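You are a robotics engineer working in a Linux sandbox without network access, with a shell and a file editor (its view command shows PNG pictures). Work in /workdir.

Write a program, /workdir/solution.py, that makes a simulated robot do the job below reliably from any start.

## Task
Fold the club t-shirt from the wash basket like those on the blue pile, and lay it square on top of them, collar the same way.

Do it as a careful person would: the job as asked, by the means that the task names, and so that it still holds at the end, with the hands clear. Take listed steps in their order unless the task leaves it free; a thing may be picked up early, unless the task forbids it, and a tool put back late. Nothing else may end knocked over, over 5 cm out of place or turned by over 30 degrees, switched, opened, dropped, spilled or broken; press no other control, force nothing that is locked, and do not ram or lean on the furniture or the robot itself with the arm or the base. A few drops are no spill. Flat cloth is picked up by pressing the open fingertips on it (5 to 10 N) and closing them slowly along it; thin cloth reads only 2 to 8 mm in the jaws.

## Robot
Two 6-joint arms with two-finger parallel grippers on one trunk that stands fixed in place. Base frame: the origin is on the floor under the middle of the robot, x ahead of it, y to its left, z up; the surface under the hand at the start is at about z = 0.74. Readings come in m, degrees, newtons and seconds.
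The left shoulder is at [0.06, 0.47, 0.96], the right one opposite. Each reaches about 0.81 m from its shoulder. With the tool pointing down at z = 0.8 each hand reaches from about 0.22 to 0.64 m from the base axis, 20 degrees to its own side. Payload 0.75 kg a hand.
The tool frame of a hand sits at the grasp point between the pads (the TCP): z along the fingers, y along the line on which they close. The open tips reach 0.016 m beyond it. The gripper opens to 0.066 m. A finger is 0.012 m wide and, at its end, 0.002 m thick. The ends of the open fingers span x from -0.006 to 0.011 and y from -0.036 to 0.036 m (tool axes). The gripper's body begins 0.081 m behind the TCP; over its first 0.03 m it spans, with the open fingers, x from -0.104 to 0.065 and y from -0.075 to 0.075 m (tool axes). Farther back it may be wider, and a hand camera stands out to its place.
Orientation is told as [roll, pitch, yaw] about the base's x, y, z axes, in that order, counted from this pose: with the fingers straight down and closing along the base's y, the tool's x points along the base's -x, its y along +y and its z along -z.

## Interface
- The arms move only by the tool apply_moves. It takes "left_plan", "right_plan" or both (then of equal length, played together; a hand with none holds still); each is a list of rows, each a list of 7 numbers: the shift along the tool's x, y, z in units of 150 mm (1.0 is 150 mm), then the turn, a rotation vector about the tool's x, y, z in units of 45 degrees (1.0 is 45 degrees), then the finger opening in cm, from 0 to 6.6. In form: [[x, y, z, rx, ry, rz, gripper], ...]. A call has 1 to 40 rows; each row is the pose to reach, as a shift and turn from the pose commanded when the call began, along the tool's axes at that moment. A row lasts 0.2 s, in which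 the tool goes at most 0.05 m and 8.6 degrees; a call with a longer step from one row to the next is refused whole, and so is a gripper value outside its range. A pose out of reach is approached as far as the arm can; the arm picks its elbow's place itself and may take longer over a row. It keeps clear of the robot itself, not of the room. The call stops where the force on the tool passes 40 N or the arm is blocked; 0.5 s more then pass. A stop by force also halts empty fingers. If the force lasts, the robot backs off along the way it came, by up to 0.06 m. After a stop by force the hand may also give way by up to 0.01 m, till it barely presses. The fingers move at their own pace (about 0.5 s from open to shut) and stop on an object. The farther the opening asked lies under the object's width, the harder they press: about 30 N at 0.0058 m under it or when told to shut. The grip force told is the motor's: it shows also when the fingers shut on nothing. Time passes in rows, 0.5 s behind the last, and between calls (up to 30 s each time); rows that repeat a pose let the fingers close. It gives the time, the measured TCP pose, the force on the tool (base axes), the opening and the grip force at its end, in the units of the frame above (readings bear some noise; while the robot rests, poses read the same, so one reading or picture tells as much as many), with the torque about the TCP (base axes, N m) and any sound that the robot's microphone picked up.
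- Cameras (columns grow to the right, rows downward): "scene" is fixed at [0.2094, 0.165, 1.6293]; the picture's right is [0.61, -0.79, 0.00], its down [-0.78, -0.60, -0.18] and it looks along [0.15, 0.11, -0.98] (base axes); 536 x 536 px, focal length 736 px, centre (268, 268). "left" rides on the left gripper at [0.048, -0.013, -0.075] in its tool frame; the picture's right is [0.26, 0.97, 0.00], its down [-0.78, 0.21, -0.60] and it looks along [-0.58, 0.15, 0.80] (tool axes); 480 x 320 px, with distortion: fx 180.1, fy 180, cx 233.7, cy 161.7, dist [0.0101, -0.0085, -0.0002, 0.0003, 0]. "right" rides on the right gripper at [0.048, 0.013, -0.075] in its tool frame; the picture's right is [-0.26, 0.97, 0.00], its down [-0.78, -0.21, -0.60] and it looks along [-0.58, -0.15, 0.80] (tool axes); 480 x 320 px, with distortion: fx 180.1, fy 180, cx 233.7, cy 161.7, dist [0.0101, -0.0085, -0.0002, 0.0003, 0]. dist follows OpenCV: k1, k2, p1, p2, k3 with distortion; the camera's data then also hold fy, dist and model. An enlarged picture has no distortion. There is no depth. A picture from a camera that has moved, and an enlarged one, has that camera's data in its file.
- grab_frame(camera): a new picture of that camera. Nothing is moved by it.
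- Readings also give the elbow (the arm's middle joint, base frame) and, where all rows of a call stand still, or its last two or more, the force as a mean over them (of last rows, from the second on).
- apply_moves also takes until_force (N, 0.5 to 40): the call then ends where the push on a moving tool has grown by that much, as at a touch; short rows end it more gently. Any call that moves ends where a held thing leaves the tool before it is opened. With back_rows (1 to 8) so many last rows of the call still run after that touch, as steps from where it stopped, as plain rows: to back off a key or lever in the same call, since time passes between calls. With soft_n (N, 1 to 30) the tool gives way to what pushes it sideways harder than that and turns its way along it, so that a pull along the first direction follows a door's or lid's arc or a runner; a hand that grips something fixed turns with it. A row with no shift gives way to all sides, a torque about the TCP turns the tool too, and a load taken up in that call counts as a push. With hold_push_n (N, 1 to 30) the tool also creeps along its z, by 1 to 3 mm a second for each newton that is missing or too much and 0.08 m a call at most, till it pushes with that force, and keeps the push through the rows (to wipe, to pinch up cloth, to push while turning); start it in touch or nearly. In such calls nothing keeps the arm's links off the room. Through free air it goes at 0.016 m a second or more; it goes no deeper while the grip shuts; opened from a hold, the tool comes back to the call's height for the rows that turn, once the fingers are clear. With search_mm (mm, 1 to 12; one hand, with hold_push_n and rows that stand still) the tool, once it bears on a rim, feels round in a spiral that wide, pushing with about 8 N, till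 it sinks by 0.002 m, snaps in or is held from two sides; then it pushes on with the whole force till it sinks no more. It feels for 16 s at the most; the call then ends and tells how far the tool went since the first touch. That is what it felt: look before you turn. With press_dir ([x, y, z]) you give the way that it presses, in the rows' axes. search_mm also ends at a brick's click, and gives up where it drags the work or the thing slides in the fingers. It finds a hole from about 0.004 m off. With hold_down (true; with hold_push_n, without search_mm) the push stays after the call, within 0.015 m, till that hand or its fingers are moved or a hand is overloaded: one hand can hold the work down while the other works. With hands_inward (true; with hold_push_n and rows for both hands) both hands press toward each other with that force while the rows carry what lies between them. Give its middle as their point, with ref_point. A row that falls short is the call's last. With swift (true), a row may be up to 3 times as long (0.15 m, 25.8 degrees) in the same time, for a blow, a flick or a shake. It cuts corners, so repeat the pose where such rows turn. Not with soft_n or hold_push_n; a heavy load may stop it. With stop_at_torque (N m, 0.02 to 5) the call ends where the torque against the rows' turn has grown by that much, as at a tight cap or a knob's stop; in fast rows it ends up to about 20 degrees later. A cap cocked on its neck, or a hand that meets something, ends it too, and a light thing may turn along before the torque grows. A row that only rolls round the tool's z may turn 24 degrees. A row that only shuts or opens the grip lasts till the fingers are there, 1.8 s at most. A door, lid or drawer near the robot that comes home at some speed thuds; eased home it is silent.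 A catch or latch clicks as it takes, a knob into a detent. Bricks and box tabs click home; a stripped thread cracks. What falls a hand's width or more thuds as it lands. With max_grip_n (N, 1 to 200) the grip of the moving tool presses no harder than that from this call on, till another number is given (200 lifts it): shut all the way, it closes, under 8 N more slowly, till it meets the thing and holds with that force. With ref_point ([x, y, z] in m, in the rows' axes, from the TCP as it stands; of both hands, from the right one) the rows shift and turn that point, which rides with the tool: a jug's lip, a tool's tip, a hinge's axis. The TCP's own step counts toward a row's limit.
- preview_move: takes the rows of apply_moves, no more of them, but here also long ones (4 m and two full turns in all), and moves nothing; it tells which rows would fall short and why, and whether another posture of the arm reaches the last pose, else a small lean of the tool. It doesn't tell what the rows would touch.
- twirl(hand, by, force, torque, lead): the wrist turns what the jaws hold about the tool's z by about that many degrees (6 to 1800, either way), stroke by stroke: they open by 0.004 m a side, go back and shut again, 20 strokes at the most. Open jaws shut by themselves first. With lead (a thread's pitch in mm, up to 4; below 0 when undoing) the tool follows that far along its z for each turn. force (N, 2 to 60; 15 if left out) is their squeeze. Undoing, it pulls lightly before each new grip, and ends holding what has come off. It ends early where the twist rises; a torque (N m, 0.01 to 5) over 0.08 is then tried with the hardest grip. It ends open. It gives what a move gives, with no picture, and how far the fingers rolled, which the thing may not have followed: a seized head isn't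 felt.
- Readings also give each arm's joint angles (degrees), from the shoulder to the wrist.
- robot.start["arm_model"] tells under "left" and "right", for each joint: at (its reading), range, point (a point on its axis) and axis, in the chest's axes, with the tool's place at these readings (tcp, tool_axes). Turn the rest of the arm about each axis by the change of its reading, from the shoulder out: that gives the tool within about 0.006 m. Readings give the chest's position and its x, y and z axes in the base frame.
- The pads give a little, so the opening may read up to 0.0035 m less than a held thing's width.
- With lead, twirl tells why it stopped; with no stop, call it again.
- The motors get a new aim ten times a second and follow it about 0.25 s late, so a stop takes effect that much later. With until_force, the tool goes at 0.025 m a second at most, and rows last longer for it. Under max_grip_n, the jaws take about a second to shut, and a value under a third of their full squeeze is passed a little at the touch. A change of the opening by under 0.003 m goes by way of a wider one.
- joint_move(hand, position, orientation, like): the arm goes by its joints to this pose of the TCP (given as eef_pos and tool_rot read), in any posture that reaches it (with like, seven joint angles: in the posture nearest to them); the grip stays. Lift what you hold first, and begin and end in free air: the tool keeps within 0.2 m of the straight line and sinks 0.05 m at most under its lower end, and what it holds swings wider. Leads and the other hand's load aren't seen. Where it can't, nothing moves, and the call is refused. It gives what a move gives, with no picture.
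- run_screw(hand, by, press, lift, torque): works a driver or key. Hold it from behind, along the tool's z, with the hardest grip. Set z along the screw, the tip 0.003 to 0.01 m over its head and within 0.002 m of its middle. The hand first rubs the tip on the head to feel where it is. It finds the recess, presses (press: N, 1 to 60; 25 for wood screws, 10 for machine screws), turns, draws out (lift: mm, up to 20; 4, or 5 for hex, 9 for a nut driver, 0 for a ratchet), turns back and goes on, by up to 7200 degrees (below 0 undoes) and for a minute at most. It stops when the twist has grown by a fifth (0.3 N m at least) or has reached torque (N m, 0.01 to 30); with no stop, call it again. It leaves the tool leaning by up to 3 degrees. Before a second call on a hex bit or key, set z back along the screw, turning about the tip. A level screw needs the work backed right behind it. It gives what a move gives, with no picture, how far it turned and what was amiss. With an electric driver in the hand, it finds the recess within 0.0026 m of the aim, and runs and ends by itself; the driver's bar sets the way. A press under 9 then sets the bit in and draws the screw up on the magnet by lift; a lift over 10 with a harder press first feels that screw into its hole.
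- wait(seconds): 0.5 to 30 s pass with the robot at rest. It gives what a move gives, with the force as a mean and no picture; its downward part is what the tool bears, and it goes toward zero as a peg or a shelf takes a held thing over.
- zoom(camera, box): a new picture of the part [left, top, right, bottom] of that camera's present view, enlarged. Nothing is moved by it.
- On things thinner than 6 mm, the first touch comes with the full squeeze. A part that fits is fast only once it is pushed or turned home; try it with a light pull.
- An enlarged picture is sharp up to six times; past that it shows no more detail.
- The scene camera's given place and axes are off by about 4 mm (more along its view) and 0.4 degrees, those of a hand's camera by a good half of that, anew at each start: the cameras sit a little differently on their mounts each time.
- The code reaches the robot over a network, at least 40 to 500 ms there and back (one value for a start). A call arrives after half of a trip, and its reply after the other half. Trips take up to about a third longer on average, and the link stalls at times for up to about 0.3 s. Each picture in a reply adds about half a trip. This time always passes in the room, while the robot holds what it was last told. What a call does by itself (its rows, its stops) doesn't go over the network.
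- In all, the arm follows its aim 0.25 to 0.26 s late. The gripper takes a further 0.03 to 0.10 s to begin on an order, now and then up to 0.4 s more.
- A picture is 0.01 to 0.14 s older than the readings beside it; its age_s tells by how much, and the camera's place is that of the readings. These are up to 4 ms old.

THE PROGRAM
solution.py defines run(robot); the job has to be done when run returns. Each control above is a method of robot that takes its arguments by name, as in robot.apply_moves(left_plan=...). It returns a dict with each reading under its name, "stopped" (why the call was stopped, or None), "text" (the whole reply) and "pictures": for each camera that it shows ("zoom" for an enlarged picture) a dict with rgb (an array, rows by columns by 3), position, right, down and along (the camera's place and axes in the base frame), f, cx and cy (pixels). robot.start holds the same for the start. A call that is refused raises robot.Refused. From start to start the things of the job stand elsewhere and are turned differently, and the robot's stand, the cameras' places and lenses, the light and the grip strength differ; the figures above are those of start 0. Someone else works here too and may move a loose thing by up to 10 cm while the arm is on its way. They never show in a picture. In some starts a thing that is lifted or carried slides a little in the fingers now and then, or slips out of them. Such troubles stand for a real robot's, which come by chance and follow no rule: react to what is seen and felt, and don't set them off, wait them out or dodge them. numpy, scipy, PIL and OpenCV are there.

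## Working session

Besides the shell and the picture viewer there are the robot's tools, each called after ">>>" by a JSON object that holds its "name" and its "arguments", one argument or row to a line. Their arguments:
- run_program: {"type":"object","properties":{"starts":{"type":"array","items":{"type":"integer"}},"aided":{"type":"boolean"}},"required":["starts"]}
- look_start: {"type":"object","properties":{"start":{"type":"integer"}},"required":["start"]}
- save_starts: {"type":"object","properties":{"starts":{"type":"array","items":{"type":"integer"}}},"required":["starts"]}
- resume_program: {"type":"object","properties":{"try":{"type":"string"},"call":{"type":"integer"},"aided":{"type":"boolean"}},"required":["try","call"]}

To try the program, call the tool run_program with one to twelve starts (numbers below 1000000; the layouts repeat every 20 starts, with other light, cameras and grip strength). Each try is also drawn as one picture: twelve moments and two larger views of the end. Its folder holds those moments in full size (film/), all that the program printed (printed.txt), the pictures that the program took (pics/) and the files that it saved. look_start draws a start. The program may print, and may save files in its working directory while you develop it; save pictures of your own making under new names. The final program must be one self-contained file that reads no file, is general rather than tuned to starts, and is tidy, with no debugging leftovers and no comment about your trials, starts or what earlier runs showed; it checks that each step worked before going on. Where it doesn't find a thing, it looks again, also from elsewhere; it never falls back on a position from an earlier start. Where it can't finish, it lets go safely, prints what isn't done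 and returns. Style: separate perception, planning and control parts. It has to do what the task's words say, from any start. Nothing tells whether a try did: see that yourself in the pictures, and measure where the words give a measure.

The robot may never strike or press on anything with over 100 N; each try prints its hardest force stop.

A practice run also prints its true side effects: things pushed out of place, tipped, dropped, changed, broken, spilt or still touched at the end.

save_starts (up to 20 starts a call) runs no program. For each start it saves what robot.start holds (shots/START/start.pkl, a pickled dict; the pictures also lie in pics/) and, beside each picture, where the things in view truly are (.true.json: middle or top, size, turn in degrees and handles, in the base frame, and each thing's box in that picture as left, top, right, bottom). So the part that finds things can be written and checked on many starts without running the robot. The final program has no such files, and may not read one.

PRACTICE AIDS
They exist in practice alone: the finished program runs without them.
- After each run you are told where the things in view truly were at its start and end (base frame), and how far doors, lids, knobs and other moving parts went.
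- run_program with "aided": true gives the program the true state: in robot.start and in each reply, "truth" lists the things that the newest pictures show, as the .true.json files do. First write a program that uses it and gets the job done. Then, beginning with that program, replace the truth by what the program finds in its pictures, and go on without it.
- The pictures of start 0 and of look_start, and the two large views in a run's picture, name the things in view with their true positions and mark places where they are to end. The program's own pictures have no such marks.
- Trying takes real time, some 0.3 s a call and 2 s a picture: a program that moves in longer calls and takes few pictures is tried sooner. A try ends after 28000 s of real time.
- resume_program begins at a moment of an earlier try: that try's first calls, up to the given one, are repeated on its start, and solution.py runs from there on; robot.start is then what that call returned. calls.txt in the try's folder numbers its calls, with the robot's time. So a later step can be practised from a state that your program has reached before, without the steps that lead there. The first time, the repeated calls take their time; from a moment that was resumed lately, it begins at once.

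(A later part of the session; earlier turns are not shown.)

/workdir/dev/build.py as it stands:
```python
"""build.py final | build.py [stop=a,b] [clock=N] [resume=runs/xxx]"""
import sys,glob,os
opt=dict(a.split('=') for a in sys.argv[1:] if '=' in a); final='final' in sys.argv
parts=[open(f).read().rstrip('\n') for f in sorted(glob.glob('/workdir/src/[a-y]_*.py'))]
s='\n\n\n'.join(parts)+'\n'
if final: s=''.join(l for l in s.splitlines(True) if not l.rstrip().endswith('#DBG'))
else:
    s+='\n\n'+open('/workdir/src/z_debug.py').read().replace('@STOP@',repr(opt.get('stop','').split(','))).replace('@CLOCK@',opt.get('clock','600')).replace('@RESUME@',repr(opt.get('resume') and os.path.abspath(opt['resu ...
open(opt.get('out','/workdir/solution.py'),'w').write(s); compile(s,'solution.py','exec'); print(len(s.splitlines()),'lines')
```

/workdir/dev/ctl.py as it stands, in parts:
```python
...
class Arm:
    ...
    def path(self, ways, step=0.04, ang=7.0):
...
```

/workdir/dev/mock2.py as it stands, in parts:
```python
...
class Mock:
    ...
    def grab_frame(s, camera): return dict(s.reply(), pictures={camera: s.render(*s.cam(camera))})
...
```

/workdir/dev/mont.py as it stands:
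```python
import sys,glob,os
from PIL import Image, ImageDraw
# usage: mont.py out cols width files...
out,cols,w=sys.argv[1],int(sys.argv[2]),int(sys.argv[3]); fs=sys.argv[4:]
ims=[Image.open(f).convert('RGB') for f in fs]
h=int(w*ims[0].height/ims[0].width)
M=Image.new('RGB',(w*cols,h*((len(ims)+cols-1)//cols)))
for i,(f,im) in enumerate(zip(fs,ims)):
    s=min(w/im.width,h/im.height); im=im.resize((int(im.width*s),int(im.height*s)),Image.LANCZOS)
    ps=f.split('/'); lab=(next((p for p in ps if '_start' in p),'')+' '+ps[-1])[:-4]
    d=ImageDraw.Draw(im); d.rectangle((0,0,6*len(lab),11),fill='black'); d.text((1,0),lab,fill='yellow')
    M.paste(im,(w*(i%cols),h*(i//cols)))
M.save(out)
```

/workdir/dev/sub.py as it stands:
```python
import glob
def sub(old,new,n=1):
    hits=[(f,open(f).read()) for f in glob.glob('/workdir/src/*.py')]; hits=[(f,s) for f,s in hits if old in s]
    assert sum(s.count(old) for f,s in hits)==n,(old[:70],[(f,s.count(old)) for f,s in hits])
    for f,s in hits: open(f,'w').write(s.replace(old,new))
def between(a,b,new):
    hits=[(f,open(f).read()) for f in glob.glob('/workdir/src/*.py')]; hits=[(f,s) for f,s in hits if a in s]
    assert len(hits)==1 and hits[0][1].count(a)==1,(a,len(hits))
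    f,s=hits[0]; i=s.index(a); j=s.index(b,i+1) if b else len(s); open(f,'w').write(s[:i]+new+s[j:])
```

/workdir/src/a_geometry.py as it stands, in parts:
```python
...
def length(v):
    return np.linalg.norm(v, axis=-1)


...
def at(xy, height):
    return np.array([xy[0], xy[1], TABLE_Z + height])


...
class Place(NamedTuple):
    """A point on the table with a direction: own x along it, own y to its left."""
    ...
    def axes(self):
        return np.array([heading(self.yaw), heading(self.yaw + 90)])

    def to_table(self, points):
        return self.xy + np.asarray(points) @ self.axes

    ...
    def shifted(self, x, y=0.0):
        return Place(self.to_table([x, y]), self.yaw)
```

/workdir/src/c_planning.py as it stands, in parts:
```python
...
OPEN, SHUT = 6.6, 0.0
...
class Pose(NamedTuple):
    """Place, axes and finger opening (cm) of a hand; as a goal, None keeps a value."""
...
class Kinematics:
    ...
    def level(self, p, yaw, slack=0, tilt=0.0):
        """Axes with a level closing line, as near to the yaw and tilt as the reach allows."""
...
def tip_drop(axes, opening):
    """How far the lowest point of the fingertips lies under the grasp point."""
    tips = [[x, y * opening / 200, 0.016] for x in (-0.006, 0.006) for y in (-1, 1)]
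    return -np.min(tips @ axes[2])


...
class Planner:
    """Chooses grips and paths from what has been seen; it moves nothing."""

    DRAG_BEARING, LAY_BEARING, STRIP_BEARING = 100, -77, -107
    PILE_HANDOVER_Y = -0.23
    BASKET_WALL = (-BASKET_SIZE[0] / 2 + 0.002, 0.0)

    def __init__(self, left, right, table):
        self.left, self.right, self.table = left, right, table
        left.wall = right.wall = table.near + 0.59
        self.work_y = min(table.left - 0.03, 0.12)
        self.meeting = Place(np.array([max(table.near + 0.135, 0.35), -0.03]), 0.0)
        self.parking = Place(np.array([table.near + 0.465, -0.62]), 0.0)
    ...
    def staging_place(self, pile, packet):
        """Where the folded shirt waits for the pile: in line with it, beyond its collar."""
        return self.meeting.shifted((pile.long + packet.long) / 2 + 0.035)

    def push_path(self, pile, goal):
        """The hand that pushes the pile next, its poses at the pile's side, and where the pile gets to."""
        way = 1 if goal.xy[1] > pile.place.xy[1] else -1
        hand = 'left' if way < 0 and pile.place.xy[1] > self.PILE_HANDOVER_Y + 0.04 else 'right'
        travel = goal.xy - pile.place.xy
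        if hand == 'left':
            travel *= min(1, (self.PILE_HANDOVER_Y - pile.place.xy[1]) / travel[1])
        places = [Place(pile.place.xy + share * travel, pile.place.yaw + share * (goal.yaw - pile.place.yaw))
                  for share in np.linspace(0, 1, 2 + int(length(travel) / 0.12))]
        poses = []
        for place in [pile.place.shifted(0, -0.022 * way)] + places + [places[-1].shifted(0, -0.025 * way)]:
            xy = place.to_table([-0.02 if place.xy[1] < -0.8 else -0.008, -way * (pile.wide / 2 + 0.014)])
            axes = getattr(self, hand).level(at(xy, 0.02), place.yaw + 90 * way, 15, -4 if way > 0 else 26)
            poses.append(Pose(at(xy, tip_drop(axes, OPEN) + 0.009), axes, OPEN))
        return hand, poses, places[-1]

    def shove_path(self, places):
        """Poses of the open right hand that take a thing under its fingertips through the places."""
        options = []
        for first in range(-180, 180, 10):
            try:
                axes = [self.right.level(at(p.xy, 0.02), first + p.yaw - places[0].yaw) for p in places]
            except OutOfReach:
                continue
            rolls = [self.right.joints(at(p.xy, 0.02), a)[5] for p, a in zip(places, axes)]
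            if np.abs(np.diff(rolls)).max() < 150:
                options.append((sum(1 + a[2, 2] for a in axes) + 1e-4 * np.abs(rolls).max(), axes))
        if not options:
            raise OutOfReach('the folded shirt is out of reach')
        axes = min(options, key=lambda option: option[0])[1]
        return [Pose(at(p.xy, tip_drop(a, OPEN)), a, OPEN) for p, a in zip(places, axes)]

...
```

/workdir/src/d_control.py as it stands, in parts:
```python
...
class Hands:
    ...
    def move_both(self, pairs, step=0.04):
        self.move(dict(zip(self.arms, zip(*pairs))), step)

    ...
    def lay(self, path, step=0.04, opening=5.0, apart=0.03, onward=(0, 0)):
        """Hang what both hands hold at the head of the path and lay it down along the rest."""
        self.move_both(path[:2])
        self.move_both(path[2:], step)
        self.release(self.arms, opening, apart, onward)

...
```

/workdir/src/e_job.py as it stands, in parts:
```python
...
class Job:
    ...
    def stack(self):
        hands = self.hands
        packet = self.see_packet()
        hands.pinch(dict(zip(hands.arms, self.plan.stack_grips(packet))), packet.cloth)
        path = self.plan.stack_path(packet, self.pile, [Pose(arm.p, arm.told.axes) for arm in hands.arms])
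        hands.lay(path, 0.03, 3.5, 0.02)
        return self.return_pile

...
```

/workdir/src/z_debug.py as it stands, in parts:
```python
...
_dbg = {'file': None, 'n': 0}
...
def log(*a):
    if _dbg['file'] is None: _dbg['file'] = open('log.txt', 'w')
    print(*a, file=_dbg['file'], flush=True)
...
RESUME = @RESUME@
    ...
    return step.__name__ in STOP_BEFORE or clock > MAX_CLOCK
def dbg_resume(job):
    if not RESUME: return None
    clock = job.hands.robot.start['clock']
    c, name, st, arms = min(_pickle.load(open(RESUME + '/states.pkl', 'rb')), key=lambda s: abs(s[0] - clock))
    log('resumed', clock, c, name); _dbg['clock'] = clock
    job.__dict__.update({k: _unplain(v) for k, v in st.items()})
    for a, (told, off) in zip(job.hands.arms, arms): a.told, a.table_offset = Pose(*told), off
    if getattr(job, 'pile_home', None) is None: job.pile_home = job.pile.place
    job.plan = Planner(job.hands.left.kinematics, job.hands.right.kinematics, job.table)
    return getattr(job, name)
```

View /tmp/m.png

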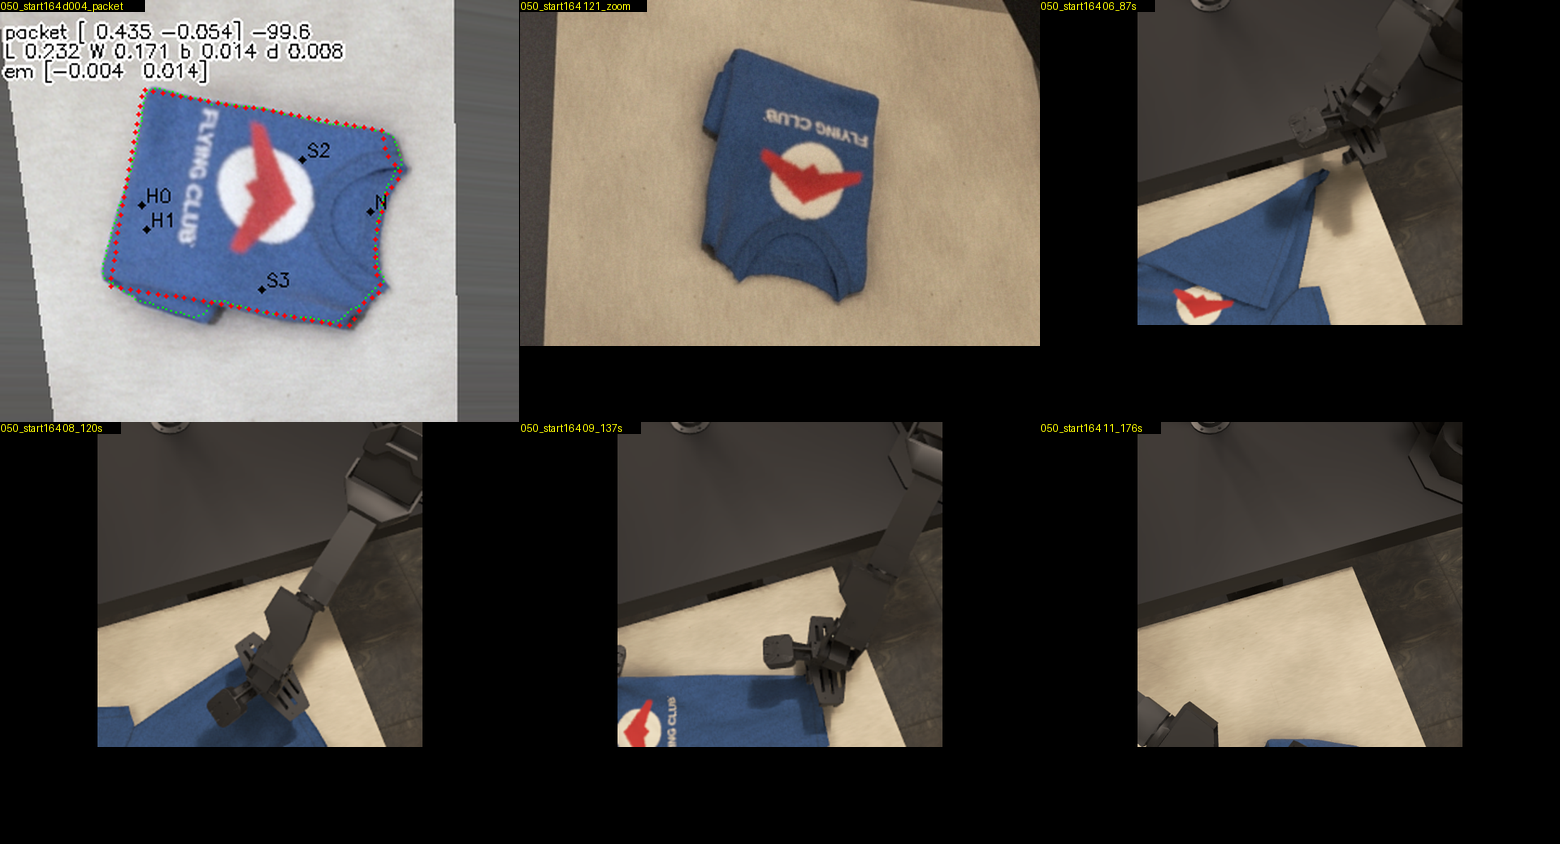

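```bash
cd /workdir; tail -2 runs/050_start164/calls.txt; cd dev; cat > /tmp/e11.py <<'EOF'
from sub import *
sub('''        hands.lay(path, 0.03, 3.5, 0.02)
''','''        hands.lay(path, 0.03, 3.5, 0.01, -0.03 * self.pile.place.axes[0])
''')
sub('''        self.move_both(path[2:], step)
''','''        dbg_shot(self)  #DBG
        self.move_both(path[2:], step)
        dbg_shot(self)  #DBG
''')
sub('''def dbg_resume(job):''','''def dbg_shot(hands):
    if RESUME and _dbg['states'][-1][1] in ('stack',):
        for c in ('left', 'right'): hands.robot.grab_frame(camera=c)
def dbg_resume(job):''')
EOF
PYTHONPATH=. python3 /tmp/e11.py; cd ..; python3 dev/build.py resume=runs/050_start164 stop=return_basket
```

```text
101 174.7 s apply_moves
102 175.9 s apply_moves
1647 lines
```

>>> {"name": "resume_program", "arguments": {
  "try": "050_start164",
  "call": 102,
  "aided": true
}}

```text
start 164: the program ran to its end; ended at 306 s after 152 calls; force stops 0; side effects: club pile was pushed out of place; picture: runs/051_start164/film.png
truly, at the start (base frame, m): blue club t-shirt middle [0.426, -0.019, 0.776], its own corners (two of the hem, then the upper outer ends) [[0.389, -0.041, 0.746], [0.421, 0.009, 0.745], [0.43, 0.072, 0.745], [0.443, -0.078, 0.745]], the middle of its top edge [0.462, 0.033, 0.769], 19% lying open; wash basket middle [0.417, -0.015, 0.77], turned -112.0 degrees
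truly, at the end (base frame, m): blue club t-shirt middle [0.605, 0.023, 0.754], its own corners (two of the hem, then the upper outer ends) [[0.545, 0.055, 0.741], [0.537, 0.044, 0.741], [0.69, 0.017, 0.746], [0.604, -0.065, 0.741]], the middle of its top edge [0.72, -0.05, 0.742], 28% lying open
stack: [ 0.64 -0.09  0.76] is out of reach
stack: [ 0.65 -0.09  0.76] is out of reach
stack: [ 0.65 -0.09  0.76] is out of reach
stack: [ 0.64 -0.09  0.76] is out of reach
stack: [ 0.65 -0.09  0.76] is out of reach
stack: [ 0.64 -0.09  0.76] is out of reach
stack: [ 0.64 -0.08  0.76] is out of reach
stack: [ 0.66 -0.09  0.76] is out of reach
stack: [ 0.64 -0.09  0.76] is out of reach
```

```bash
cd /workdir; r=runs/051_start164; cut -c1-300 $r/log.txt | sed 's/ q\[.*//' | grep -v "1.459\]\|1.07\]" | head -90; ls $r/pics $r/*.png | grep png | tr '\n' ' '
```

```text
resumed 175.9 175.9 fetch_pile
STEP fetch_pile at 175.9
  179.1 r [ 0.301 -0.564  1.466] e[ 8  0 -2] F[1 0 2] tilt 65 gap 66.0
register [ 3.4 -2.4  1.6] {'near': (167, 0.187, 0.001), 'far': (37, 0.793, 0.001)}
FOLDED |pile [ 0.386 -0.782] 1.3|L 0.223 W 0.179 b 0.005 d 0.010|em [0.    0.001] 
  183.9 r [ 0.369 -0.908  0.905] e[ 7  3 -2] F[1 0 1] tilt 4 gap 66.0
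  184.9 r [ 0.369 -0.908  0.835] e[ 6  4 -4] F[1 0 0] tilt 4 gap 66.0
  186.1 r [ 0.369 -0.908  0.793] e[ 5  4 -3] F[0 0 2] tilt 4 gap 66.0
  187.0 r [ 0.369 -0.908  0.768] e[ 5  5 -3] F[0 0 0] tilt 4 gap 66.0
  188.0 r [ 0.38  -0.886  0.768] e[-7 -7 -8] F[ 1 -7  3] tilt 4 gap 66.0
  189.6 r [ 0.375 -0.778  0.774] e[  0   3 -12] F[ 2 -3 -1] tilt 4 gap 66.0
  191.3 r [ 0.369 -0.671  0.777] e[ 0  1 -8] F[ 1 -2 -1] tilt 4 gap 66.0
  192.9 r [ 0.364 -0.563  0.774] e[ 0  0 -6] F[ 3  0 -1] tilt 4 gap 66.0
  194.5 r [ 0.358 -0.456  0.771] e[ 1 -1 -4] F[ 3 -1 -1] tilt 4 gap 66.0
  196.2 r [ 0.353 -0.348  0.769] e[-2 -4 -2] F[-1 -2  2] tilt 4 gap 66.0
  197.8 r [ 0.347 -0.241  0.767] e[ 0 -6 -1] F[-3 -3  3] tilt 4 gap 66.0
  199.5 r [ 0.342 -0.134  0.766] e[ 3 -9 -2] F[-1 -4  6] tilt 4 gap 66.0
  200.5 r [ 0.342 -0.159  0.767] e[ -2  -2 -11] F[ 1  2 -1] tilt 4 gap 66.0
  201.9 r [ 0.342 -0.159  0.897] e[ -4  -4 -15] F[ 0  0 -1] tilt 4 gap 66.0
STEP fetch_pile at 201.9
register [1.  3.4 1. ] {'near': (189, 0.187, 0.001), 'left': (114, 0.184, 0.001)}
  206.3 r [ 0.209 -0.258  1.466] e[ 2  2 -2] F[ 0 -1 -4] tilt 65 gap 66.0
register [2.1 2.4 1.2] {'near': (155, 0.187, 0.002), 'left': (136, 0.184, 0.001)}
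FOLDED |pile [ 0.462 -0.066] -15.1|L 0.344 W 0.176 b 0.130 d 0.087|em [-0.057  0.033] 
  210.2 r [ 0.423 -0.184  0.905] e[1 3 0] F[0 1 2] tilt 4 gap 66.0
  211.2 r [ 0.423 -0.184  0.835] e[ 0  2 -1] F[0 1 1] tilt 4 gap 66.0
  212.5 r [ 0.423 -0.184  0.79 ] e[0 2 0] F[1 0 0] tilt 4 gap 66.0
  213.3 r [ 0.423 -0.184  0.765] e[0 1 0] F[1 1 0] tilt 4 gap 66.0
  214.3 r [ 0.428 -0.162  0.766] e[-2 -5 -5] F[-2 -2  1] tilt 4 gap 66.0
  215.9 r [ 0.342 -0.132  0.77 ] e[ -1  -5 -12] F[ 1  1 -2] tilt 4 gap 66.0
  216.9 r [ 0.342 -0.157  0.777] e[ -3  -1 -11] F[ 2  2 -1] tilt 4 gap 66.0
  218.3 r [ 0.342 -0.157  0.907] e[ -3  -2 -14] F[ 0  0 -1] tilt 4 gap 66.0
STEP fetch_pile at 218.3
register [1.  3.4 1. ] {'near': (189, 0.187, 0.001), 'left': (114, 0.184, 0.001)}
  222.9 r [ 0.209 -0.258  1.466] e[ 1  0 -1] F[ 1 -1 -1] tilt 65 gap 66.0
register [2.1 2.4 1.1] {'near': (156, 0.187, 0.002), 'left': (134, 0.184, 0.001)}
FOLDED |pile [ 0.46  -0.057] -18.4|L 0.347 W 0.178 b 0.126 d 0.089|em [-0.065  0.033] 
STEP stack at 222.9
register [1.  3.4 1. ] {'near': (188, 0.187, 0.001), 'left': (114, 0.184, 0.001)}
  226.8 r [ 0.209 -0.258  1.466] e[-1 -1  1] F[0 0 2] tilt 65 gap 66.0
register [2.  2.4 1.2] {'near': (155, 0.187, 0.002), 'left': (136, 0.184, 0.001)}
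  228.6 r [ 0.309 -0.4    1.466] e[ 2  3 -3] F[ 0  0 -2] tilt 65 gap 66.0
register [4.1 0.1 1.2] {'near': (133, 0.187, 0.002), 'far': (76, 0.787, 0.001)}
  230.2 r [ 0.304 -0.556  1.466] e[ 4  1 -2] F[ 1 -1  3] tilt 65 gap 66.0
register [ 2.7 -2.3  1.6] {'near': (168, 0.187, 0.001), 'far': (31, 0.795, 0.001)}
  232.3 r [ 0.216 -0.263  1.466] e[ 4  2 -1] F[ 1 -1 -1] tilt 65 gap 66.0
register [2.2 2.4 1.2] {'near': (145, 0.187, 0.001), 'left': (131, 0.184, 0.001)}
FOLDED |packet [0.623 0.012] 46.6|L 0.170 W 0.219 b 0.021 d 0.011|em [ 0.041 -0.013] TRUE [[0.545, 0.055, 0.741], [0.537, 0.044, 0.741], [0.69, 0.017, 0.746], [0.604, -0.065, 0.741]] neck [0.72, -0.05, 0.742] top 0.784
SETBACK [ 0.64 -0.09  0.76] is out of reach
STEP stack at 232.3
register [1.  3.4 0.9] {'near': (189, 0.187, 0.0), 'left': (111, 0.185, 0.001)}
  236.7 r [ 0.209 -0.258  1.466] e[ 4  1 -1] F[1 0 2] tilt 65 gap 66.0
register [2.1 2.4 1.1] {'near': (151, 0.187, 0.001), 'left': (136, 0.184, 0.001)}
  238.5 r [ 0.309 -0.4    1.466] e[ 2  3 -2] F[ 0 -1  0] tilt 65 gap 66.0
register [4.1 0.1 1.2] {'near': (130, 0.187, 0.002), 'far': (78, 0.788, 0.001)}
  239.9 r [ 0.304 -0.556  1.466] e[ 2  1 -2] F[1 0 2] tilt 65 gap 66.0
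register [ 4.5 -2.3  1.4] {'near': (167, 0.187, 0.001), 'far': (30, 0.789, 0.0)}
  241.8 r [ 0.216 -0.263  1.466] e[ 6  2 -3] F[1 0 3] tilt 65 gap 66.0
register [2.2 2.4 1.2] {'near': (145, 0.187, 0.001), 'left': (131, 0.184, 0.001)}
FOLDED |packet [0.635 0.01 ] 41.9|L 0.155 W 0.227 b 0.024 d 0.005|em [ 0.049 -0.008] TRUE [[0.545, 0.055, 0.741], [0.537, 0.044, 0.741], [0.69, 0.017, 0.746], [0.604, -0.065, 0.741]] neck [0.72, -0.05, 0.742] top 0.784
SETBACK [ 0.65 -0.09  0.76] is out of reach
STEP stack at 241.8
register [1.  3.4 1. ] {'near': (188, 0.187, 0.0), 'left': (114, 0.184, 0.001)}
  245.8 r [ 0.209 -0.258  1.466] e[2 0 0] F[1 0 2] tilt 65 gap 66.0
register [2.1 2.4 1.1] {'near': (153, 0.187, 0.002), 'left': (135, 0.184, 0.001)}
  247.6 r [ 0.309 -0.4    1.466] e[ 3  2 -2] F[0 0 4] tilt 65 gap 66.0
register [3.9 0.1 1.1] {'near': (126, 0.187, 0.002), 'far': (78, 0.788, 0.001)}
  249.0 r [ 0.304 -0.556  1.466] e[ 7  2 -5] F[-1  0 -4] tilt 65 gap 66.0
register [ 3.5 -2.3  1.5] {'near': (167, 0.187, 0.001), 'far': (30, 0.793, 0.001)}
  251.0 r [ 0.216 -0.263  1.466] e[ 4  3 -3] F[1 0 2] tilt 65 gap 66.0
register [2.2 2.4 1.1] {'near': (144, 0.187, 0.001), 'left': (131, 0.184, 0.001)}
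FOLDED |packet [0.637 0.01 ] 40.8|L 0.153 W 0.229 b 0.024 d 0.006|em [ 0.05  -0.007] TRUE [[0.545, 0.055, 0.741], [0.537, 0.044, 0.741], [0.69, 0.017, 0.746], [0.604, -0.065, 0.741]] neck [0.72, -0.05, 0.742] top 0.784
SETBACK [ 0.65 -0.09  0.76] is out of reach
STEP stack at 251.0
register [0.9 3.5 1.1] {'near': (187, 0.187, 0.001), 'left': (116, 0.184, 0.001)}
  254.9 r [ 0.209 -0.258  1.466] e[ 1  1 -2] F[0 0 0] tilt 65 gap 66.0
register [2.1 2.4 1.1] {'near': (153, 0.187, 0.002), 'left': (134, 0.184, 0.001)}
  257.0 r [ 0.309 -0.4    1.466] e[ 5  1 -4] F[ 0  0 -4] tilt 65 gap 66.0
register [4.2 0.1 1.2] {'near': (131, 0.187, 0.002), 'far': (76, 0.788, 0.0)}
  258.4 r [ 0.304 -0.556  1.466] e[ 4  1 -4] F[-1 -1  1] tilt 65 gap 66.0
register [ 4.  -2.4  1.5] {'near': (167, 0.187, 0.0), 'far': (32, 0.791, 0.001)}
  260.5 r [ 0.216 -0.263  1.466] e[ 4  3 -2] F[-1  1  3] tilt 65 gap 66.0
register [2.1 2.4 1.1] {'near': (147, 0.187, 0.002), 'left': (133, 0.184, 0.001)}
FOLDED |packet [0.623 0.013] 45.4|L 0.165 W 0.218 b 0.021 d 0.013|em [ 0.042 -0.014] TRUE [[0.545, 0.055, 0.741], [0.537, 0.044, 0.741], [0.69, 0.017, 0.746], [0.604, -0.065, 0.741]] neck [0.72, -0.05, 0.742] top 0.784
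SETBACK [ 0.64 -0.09  0.76] is out of reach
STEP stack at 260.5
register [1.  3.4 0.9] {'near': (189, 0.187, 0.001), 'left': (111, 0.185, 0.001)}
  264.3 r [ 0.209 -0.258  1.466] e[ 3  2 -1] F[1 1 3] tilt 65 gap 66.0
register [2.1 2.5 1.2] {'near': (151, 0.187, 0.002), 'left': (136, 0.184, 0.001)}
  266.2 r [ 0.309 -0.4    1.466] e[ 4  2 -2] F[-1  1 -4] tilt 65 gap 66.0
runs/051_start164/d001_pile.png runs/051_start164/d002_pile.png runs/051_start164/d003_pile.png runs/051_start164/d004_packet.png runs/051_start164/d005_packet.png runs/051_start164/d006_packet.png runs/051_start164/d007_packet.png runs/051_start164/d008_packet.png runs/051_start164/d009_packet.png runs/051_start164/d010_packet.png runs/051_start164/d011_packet.png runs/051_start164/d012_packet.png runs/051_start164/film.png 132_right.png 133_zoom.png 151_right.png 154_right.png 155_zoom.png 166_right.png 168_right.png 169_zoom.png 171_right.png 172_zoom.png 174_right.png 175_zoom.png 178_right.png 180_right.png 182_right.png 183_zoom.png 185_right.png 186_zoom.png 188_right.png 189_zoom.png 191_right.png 193_right.png 196_right.png 197_zoom.png 199_right.png 200_zoom.png 202_right.png 203_zoom.png 205_right.png 207_right.png 209_right.png 210_zoom.png 212_right.png 213_zoom.png 216_right.png 217_zoom.png 219_right.png 221_right.png 223_right.png 224_zoom.png 226_right.png 227_zoom.png 229_right.png 230_zoom.png 232_right.png 234_right.png 237_right.png 238_zoom.png 240_right.png 241_zoom.png 243_right.png 244_zoom.png 246_right.png 248_right.png 250_right.png 251_zoom.png 253_right.png 254_zoom.png 256_right.png 257_zoom.png 260_right.png 262_right.png 264_right.png 265_zoom.png 267_right.png 268_zoom.png 270_right.png 271_zoom.png 273_right.png 275_right.png 277_right.png 278_zoom.png 280_right.png 281_zoom.png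 284_right.png 285_zoom.png 287_right.png 289_right.png 291_right.png 292_zoom.png 
```

```bash
cd /workdir && r=runs/051_start164; python3 dev/mont.py /tmp/m.png 3 560 $r/pics/{151_right,155_zoom,172_zoom}.png $r/d002_pile.png $r/d004_packet.png $r/film/11*
```

```text
(no output)
```

View /tmp/m.png

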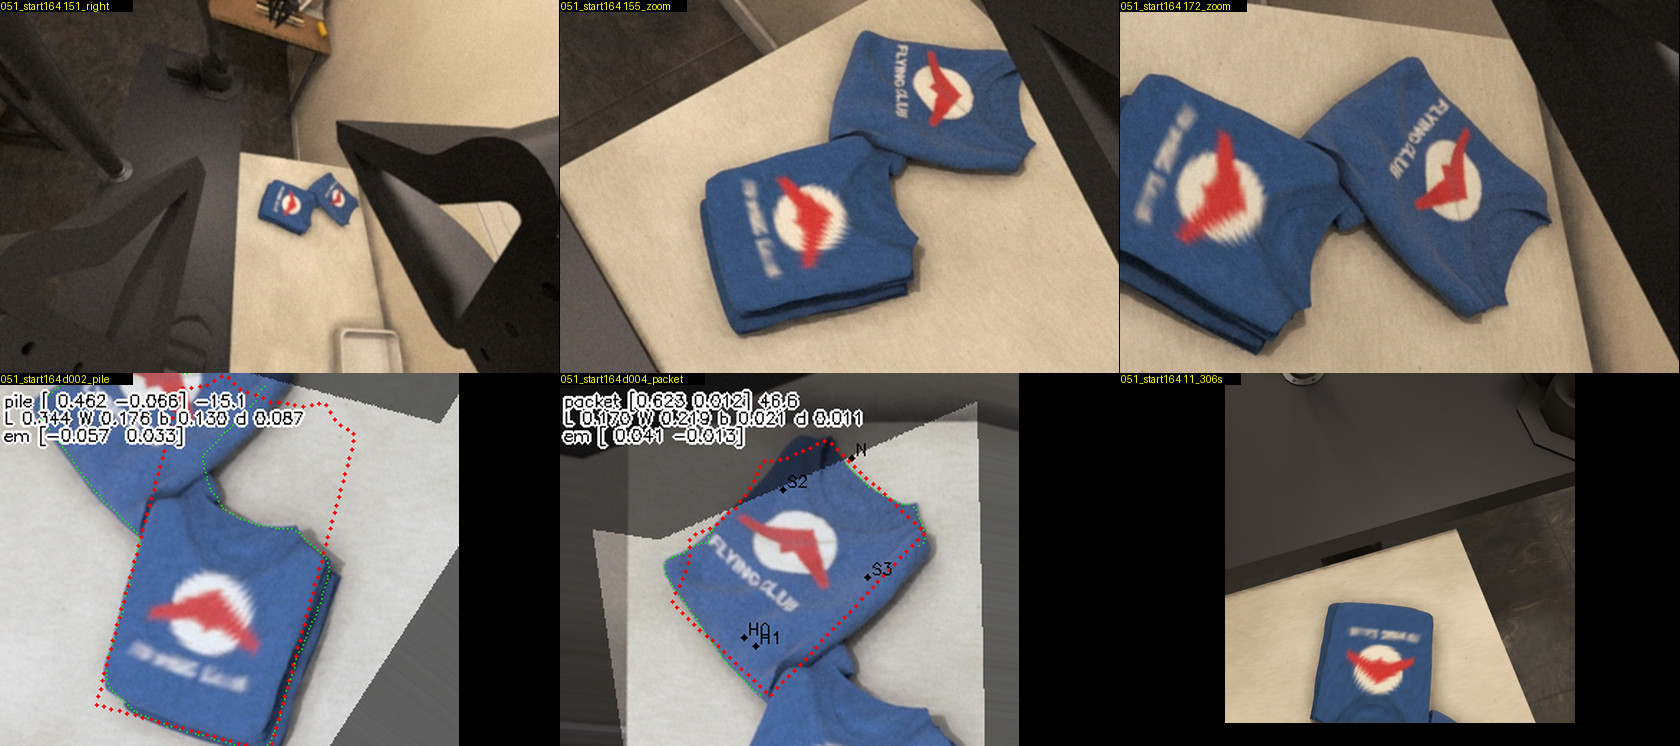

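```bash
cd /workdir/dev; cat > /tmp/e12.py <<'EOF'
from sub import *
between('    def push_path(','    def shove_path','''    def push_path(self, pile, goal):
        """The hand that pushes the pile next, its poses at the pile's side, and where the pile gets to."""
        start = pile.place
        way = 1 if goal.xy[1] > start.xy[1] else -1
        hand = 'left' if way < 0 and start.xy[1] > self.PILE_HANDOVER_Y + 0.04 else 'right'
        if (self.PILE_HANDOVER_Y - start.xy[1]) * way > 0.04:
            goal = Place(np.array([goal.xy[0] if way > 0 else start.xy[0], self.PILE_HANDOVER_Y]), goal.yaw)
        travel = goal.xy - start.xy
        places = [Place(start.xy + share * travel, start.yaw + share * (goal.yaw - start.yaw))
                  for share in np.linspace(0, 1, 2 + int(length(travel) / 0.12))]
        poses = []
        for place in [start.shifted(0, -0.022 * way)] + places + [goal.shifted(0, -0.025 * way)]:
            xy = place.to_table([0.004, -way * (pile.wide / 2 + 0.014)])
            axes = getattr(self, hand).level(at(xy, 0.02), place.yaw + 90 * way, 15, 0 if way > 0 else 26)
            poses.append(Pose(at(xy, tip_drop(axes, OPEN) + 0.009), axes, OPEN))
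        return hand, poses, goal

''')
sub("PILE_HANDOVER_Y = -0.23","PILE_HANDOVER_Y = -0.25")
sub("(pile.long + packet.long) / 2 + 0.035)","(pile.long + packet.long) / 2 + 0.045)")
EOF
PYTHONPATH=. python3 /tmp/e12.py; cd ..; python3 dev/build.py resume=runs/050_start164 stop=return_pile clock=250
```

```text
1648 lines
```

>>> {"name": "resume_program", "arguments": {
  "try": "050_start164",
  "call": 102,
  "aided": true
}}

```text
start 164: the program ran to its end; ended at 258 s after 77 calls; force stops 0; side effects: club pile was pushed out of place; picture: runs/052_start164/film.png
truly, at the start (base frame, m): blue club t-shirt middle [0.426, -0.019, 0.776], its own corners (two of the hem, then the upper outer ends) [[0.389, -0.041, 0.746], [0.421, 0.009, 0.745], [0.43, 0.072, 0.745], [0.443, -0.078, 0.745]], the middle of its top edge [0.462, 0.033, 0.769], 19% lying open; wash basket middle [0.417, -0.015, 0.77], turned -112.0 degrees
truly, at the end (base frame, m): blue club t-shirt middle [0.587, 0.027, 0.754], its own corners (two of the hem, then the upper outer ends) [[0.53, 0.064, 0.741], [0.521, 0.053, 0.741], [0.672, 0.014, 0.746], [0.58, -0.061, 0.741]], the middle of its top edge [0.697, -0.056, 0.742], 28% lying open
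fetch_pile: the pile is not in sight
fetch_pile: the pile is not in sight
fetch_pile: the pile is not in sight
fetch_pile: the pile is not in sight
fetch_pile: the pile is not in sight
```

```bash
cd /workdir; cat > dev/lg.sh <<'EOF'
#!/bin/bash
# lg.sh run [from-pattern]
f=$(ls /workdir/runs/$1*/log.txt | head -1)
sed -n "/${2:-.}/,\$p" $f | sed 's/ q\[.*//' | grep -v "1.459\]\|1.07\]\|1.466\]\|^register" | cut -c1-260
EOF
chmod +x dev/lg.sh; r=runs/052_start164; grep -E "STEP|FOLDED" $r/log.txt | cut -c1-120; dev/lg.sh 052 "STEP stack"; python3 dev/mont.py /tmp/m.png 4 440 $(ls $r/pics/*.png | tail -10) $(ls $r/d*pile.png | tail -1) $r/film/11*
```

```text
STEP fetch_pile at 175.9
FOLDED |pile [ 0.385 -0.777] 1.1|L 0.223 W 0.179 b 0.005 d 0.011|em [0.    0.001] 
STEP fetch_pile at 198.4
FOLDED |pile [ 0.385 -0.267] -4.8|L 0.219 W 0.179 b 0.007 d 0.011|em [0.004 0.005] 
STEP fetch_pile at 214.7
STEP fetch_pile at 224.5
STEP fetch_pile at 232.8
STEP fetch_pile at 241.2
STEP fetch_pile at 249.6
STEP fetch_pile at 257.8
```

View /tmp/m.png

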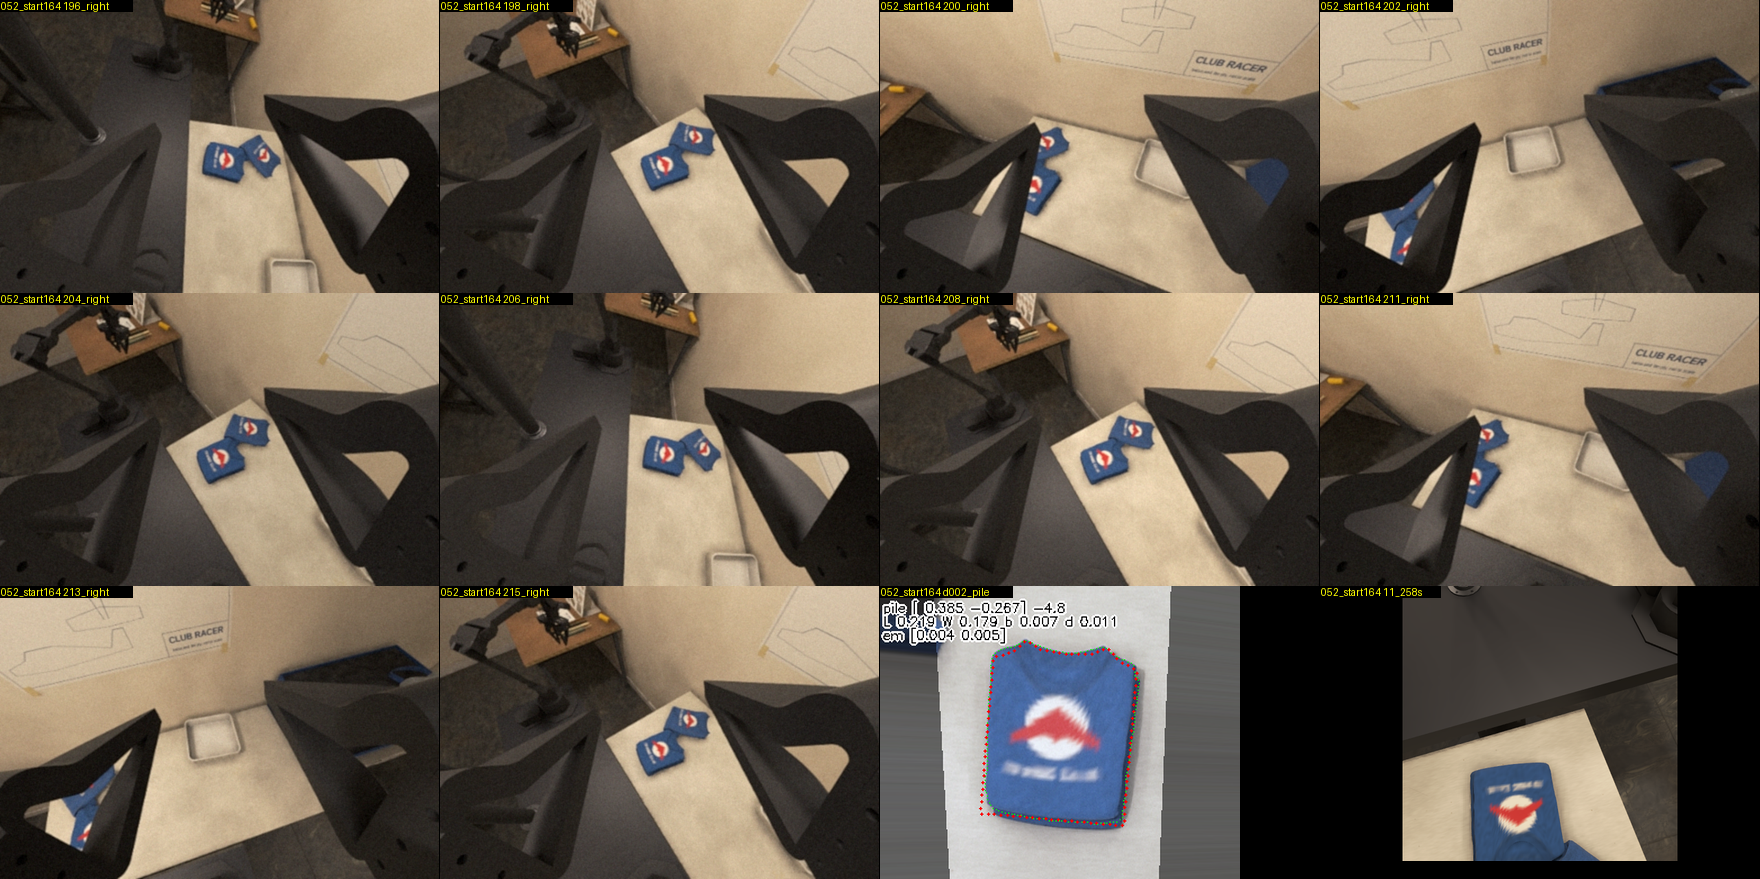

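```bash
cd /workdir; cp -r src data/src_052; cp -r /tmp/src_048 data/src_048; diff /tmp/src_048/c_planning.py src/c_planning.py | grep '^<' | cut -c3-; diff /tmp/src_048/e_job.py src/e_job.py | grep '^<' | cut -c3-; diff /tmp/src_048/d_control.py src/d_control.py | grep '^<' | cut -c3-250
```

```text
        starts = np.array([(self.table.near + 0.47, -0.39),
                Pose(bottom, self.right.level(bottom, bearing(end - start), 60))]
            end, last = self.table.near + 0.045, -87
        return self.grip_pair(lie.bottom(-1).to_table([HEM_X + 0.018, -0.088]),
                              lie.top.to_table([-0.036, -0.102]), 4.0, slack=15)
        stops = [(-0.025, 0.38, 0.40, 0), (-0.015, 0.30, 0.35, 0), (0.27, 0.19, 0.215, 0),
                 (0.19, 0.152, 0.175, 5), (0.10, 0.09, 0.107, 10), (0.0, 0.032, 0.035, 10)]
        """Raise the middle of the strip, and draw it over the hem half, which rolls under."""
        stops = [(0.02, 0.11, 0.11), (0.04, 0.218, 0.201), (-0.02, 0.206, 0.19),
                 (-0.09, 0.167, 0.152), (-0.15, 0.11, 0.096), (-0.195, 0.047, 0.04)]
        return [(Pose(at(line.to_table([x, -half]), left), pointing(line.yaw + 90, 35)),
                 Pose(at(line.to_table([x, half]), right), pointing(line.yaw + 90, -20)))
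                for x, left, right in stops]

    def waiting_place(self, pile):
        """Where the folded shirt is out of the basket's way."""
        return Place(np.array([self.table.near + 0.18, max(pile.place.xy[1] + 0.25, -0.45)]),
                     pile.place.yaw)

    def launch_place(self, pile, packet):
        """In line with the pile beyond its collar, or as near to that as the hand can reach."""
        ideal = pile.place.shifted((pile.long + packet.long) / 2 + 0.018)
        for aside in np.arange(0, 0.12, 0.005):
            place = Place(ideal.xy + [0, aside], ideal.yaw - 100 * aside)
            if self.right.radius(place.to_table([-0.03, 0])) < 0.7:
                return place
        raise OutOfReach('there is no room behind the pile')
    @staticmethod
    def stack_grip(packet):
        return Grip(packet.place.to_table([0.035 - packet.long / 2, 0]), packet.place.yaw - 90, 4.5, 30)

    def stack_path(self, packet, pile, axes):
        """Draw the folded shirt by its fold edge over the pile's collar and down on its far end."""
        start = pile.place.to_own(self.stack_grip(packet).xy)
        end = 0.028 - packet.long / 2
        swing = -0.25 * start[1]
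        stops = [(start[0] - 0.012, 0.5 * start[1], 0.102, 1), (0.097, 0.6 * swing, 0.114, 1),
                 (0.017, swing, 0.122, 1), (end + 0.048, 0.6 * swing, 0.117, 0.5),
                 (end, 0.2 * swing, 0.094, 0.25), (end, 0.2 * swing, 0.076, 0.25)]
        axes = turn(UP, pile.place.yaw - packet.place.yaw) @ axes
        poses = []
        for x, y, height, rising in stops:
            xy = pile.place.to_table([x, y])
            sag = rising * (0.062 * self.right.radius(xy) - 0.008)
            poses.append(Pose(at(xy, height + sag), axes))
        return poses
FLAT, STRIP, PACKET, PILE = 0.006, 0.012, 0.02, 0.036
        return register(self.hands.view('right'), self.table)
    def see_pile(self):
        guess = (0.4, self.table.left - 0.95) if self.pile is None else self.pile.place.xy
        for view in self.views(guess):
            for cloth in find_cloths(view, self.table, PILE):
                if cloth.emblem is not None and cloth.hidden_edge < 0.05 \
                        and length(cloth.centre - self.shirt_xy) > 0.15:
                    closer = self.enlarged(view, cloth.cells[::9])
                    self.pile = Folded((find_cloths(closer, self.table, PILE) + [cloth])[0])
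                    show_folded('pile', closer, self.pile)  #DBG
                    return
        self.see_pile()
        for first in (0, 2, 4):
            hands.move_both(path[first:first + 2], 0.03)
        hands.release(hands.arms, 4.0, apart=0.02)
        return self.turn_packet
    def turn_packet(self):
        packet, goal = self.see_packet(), self.plan.waiting_place(self.pile)
        self.shove([packet.place, Place(np.array([0.43, (packet.place.xy[1] + goal.xy[1]) / 2]),
                                        (packet.place.yaw + goal.yaw) / 2), goal])
        return self.return_basket
            return self.launch

    def launch(self):
        self.see_pile()
        packet = self.see_packet()
        goal = self.plan.launch_place(self.pile, packet)
        self.shove([packet.place, Place(np.array([goal.xy[0], packet.place.xy[1]]), goal.yaw), goal], 0.03)
        return self.stack

    def stack(self):
        hands, arm = self.hands, self.hands.right
        packet = self.see_packet()
        shift, = hands.pinch({arm: self.plan.stack_grip(packet)}, packet.cloth)
        path = self.plan.stack_path(packet, self.pile, arm.told.axes)
        hands.move({arm: [pose._replace(p=pose.p + shift) for pose in path]})
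        hands.release([arm], 5.5)
        return self.check

    def check(self):
        view = self.look(self.pile.place.xy)
        closer = self.enlarged(view, self.pile.place.to_table([[x, y] for x in (-.16, .16) for y in (-.14, .14)]))
        top = Folded(find_cloths(closer, self.table, 0.056)[0], self.pile.place.yaw)
        show_folded('top', closer, top, self.pile)  #DBG
                log(f"  {reply['clock']:.1f} {arm.hand[0]} {chunk[-1].p} e{((arm.p - chunk[-1].p) * 1000).round().astype(int)} F{arm.force.round().astype(int)} tilt {np.degrees(np.arccos(-arm.told.axes[2, 2].clip(-1, 1))):.0f} gap {arm.gap * 1000:.
            if trouble: log('TEXT', reply['text'][:400])  #DBG
            if trouble:
    def release(self, arms, opening=5.0, apart=0.0):
        """Open the hands and lift them off, two hands drawing apart as they rise."""
        self.move({arm: [Pose(opening=opening), arm.raised(0.12, away if arm is self.left else -away)]
                   for arm in arms})
    def lay(self, path, step=0.04, opening=5.0, apart=0.03):
        self.release(self.arms, opening, apart)
```

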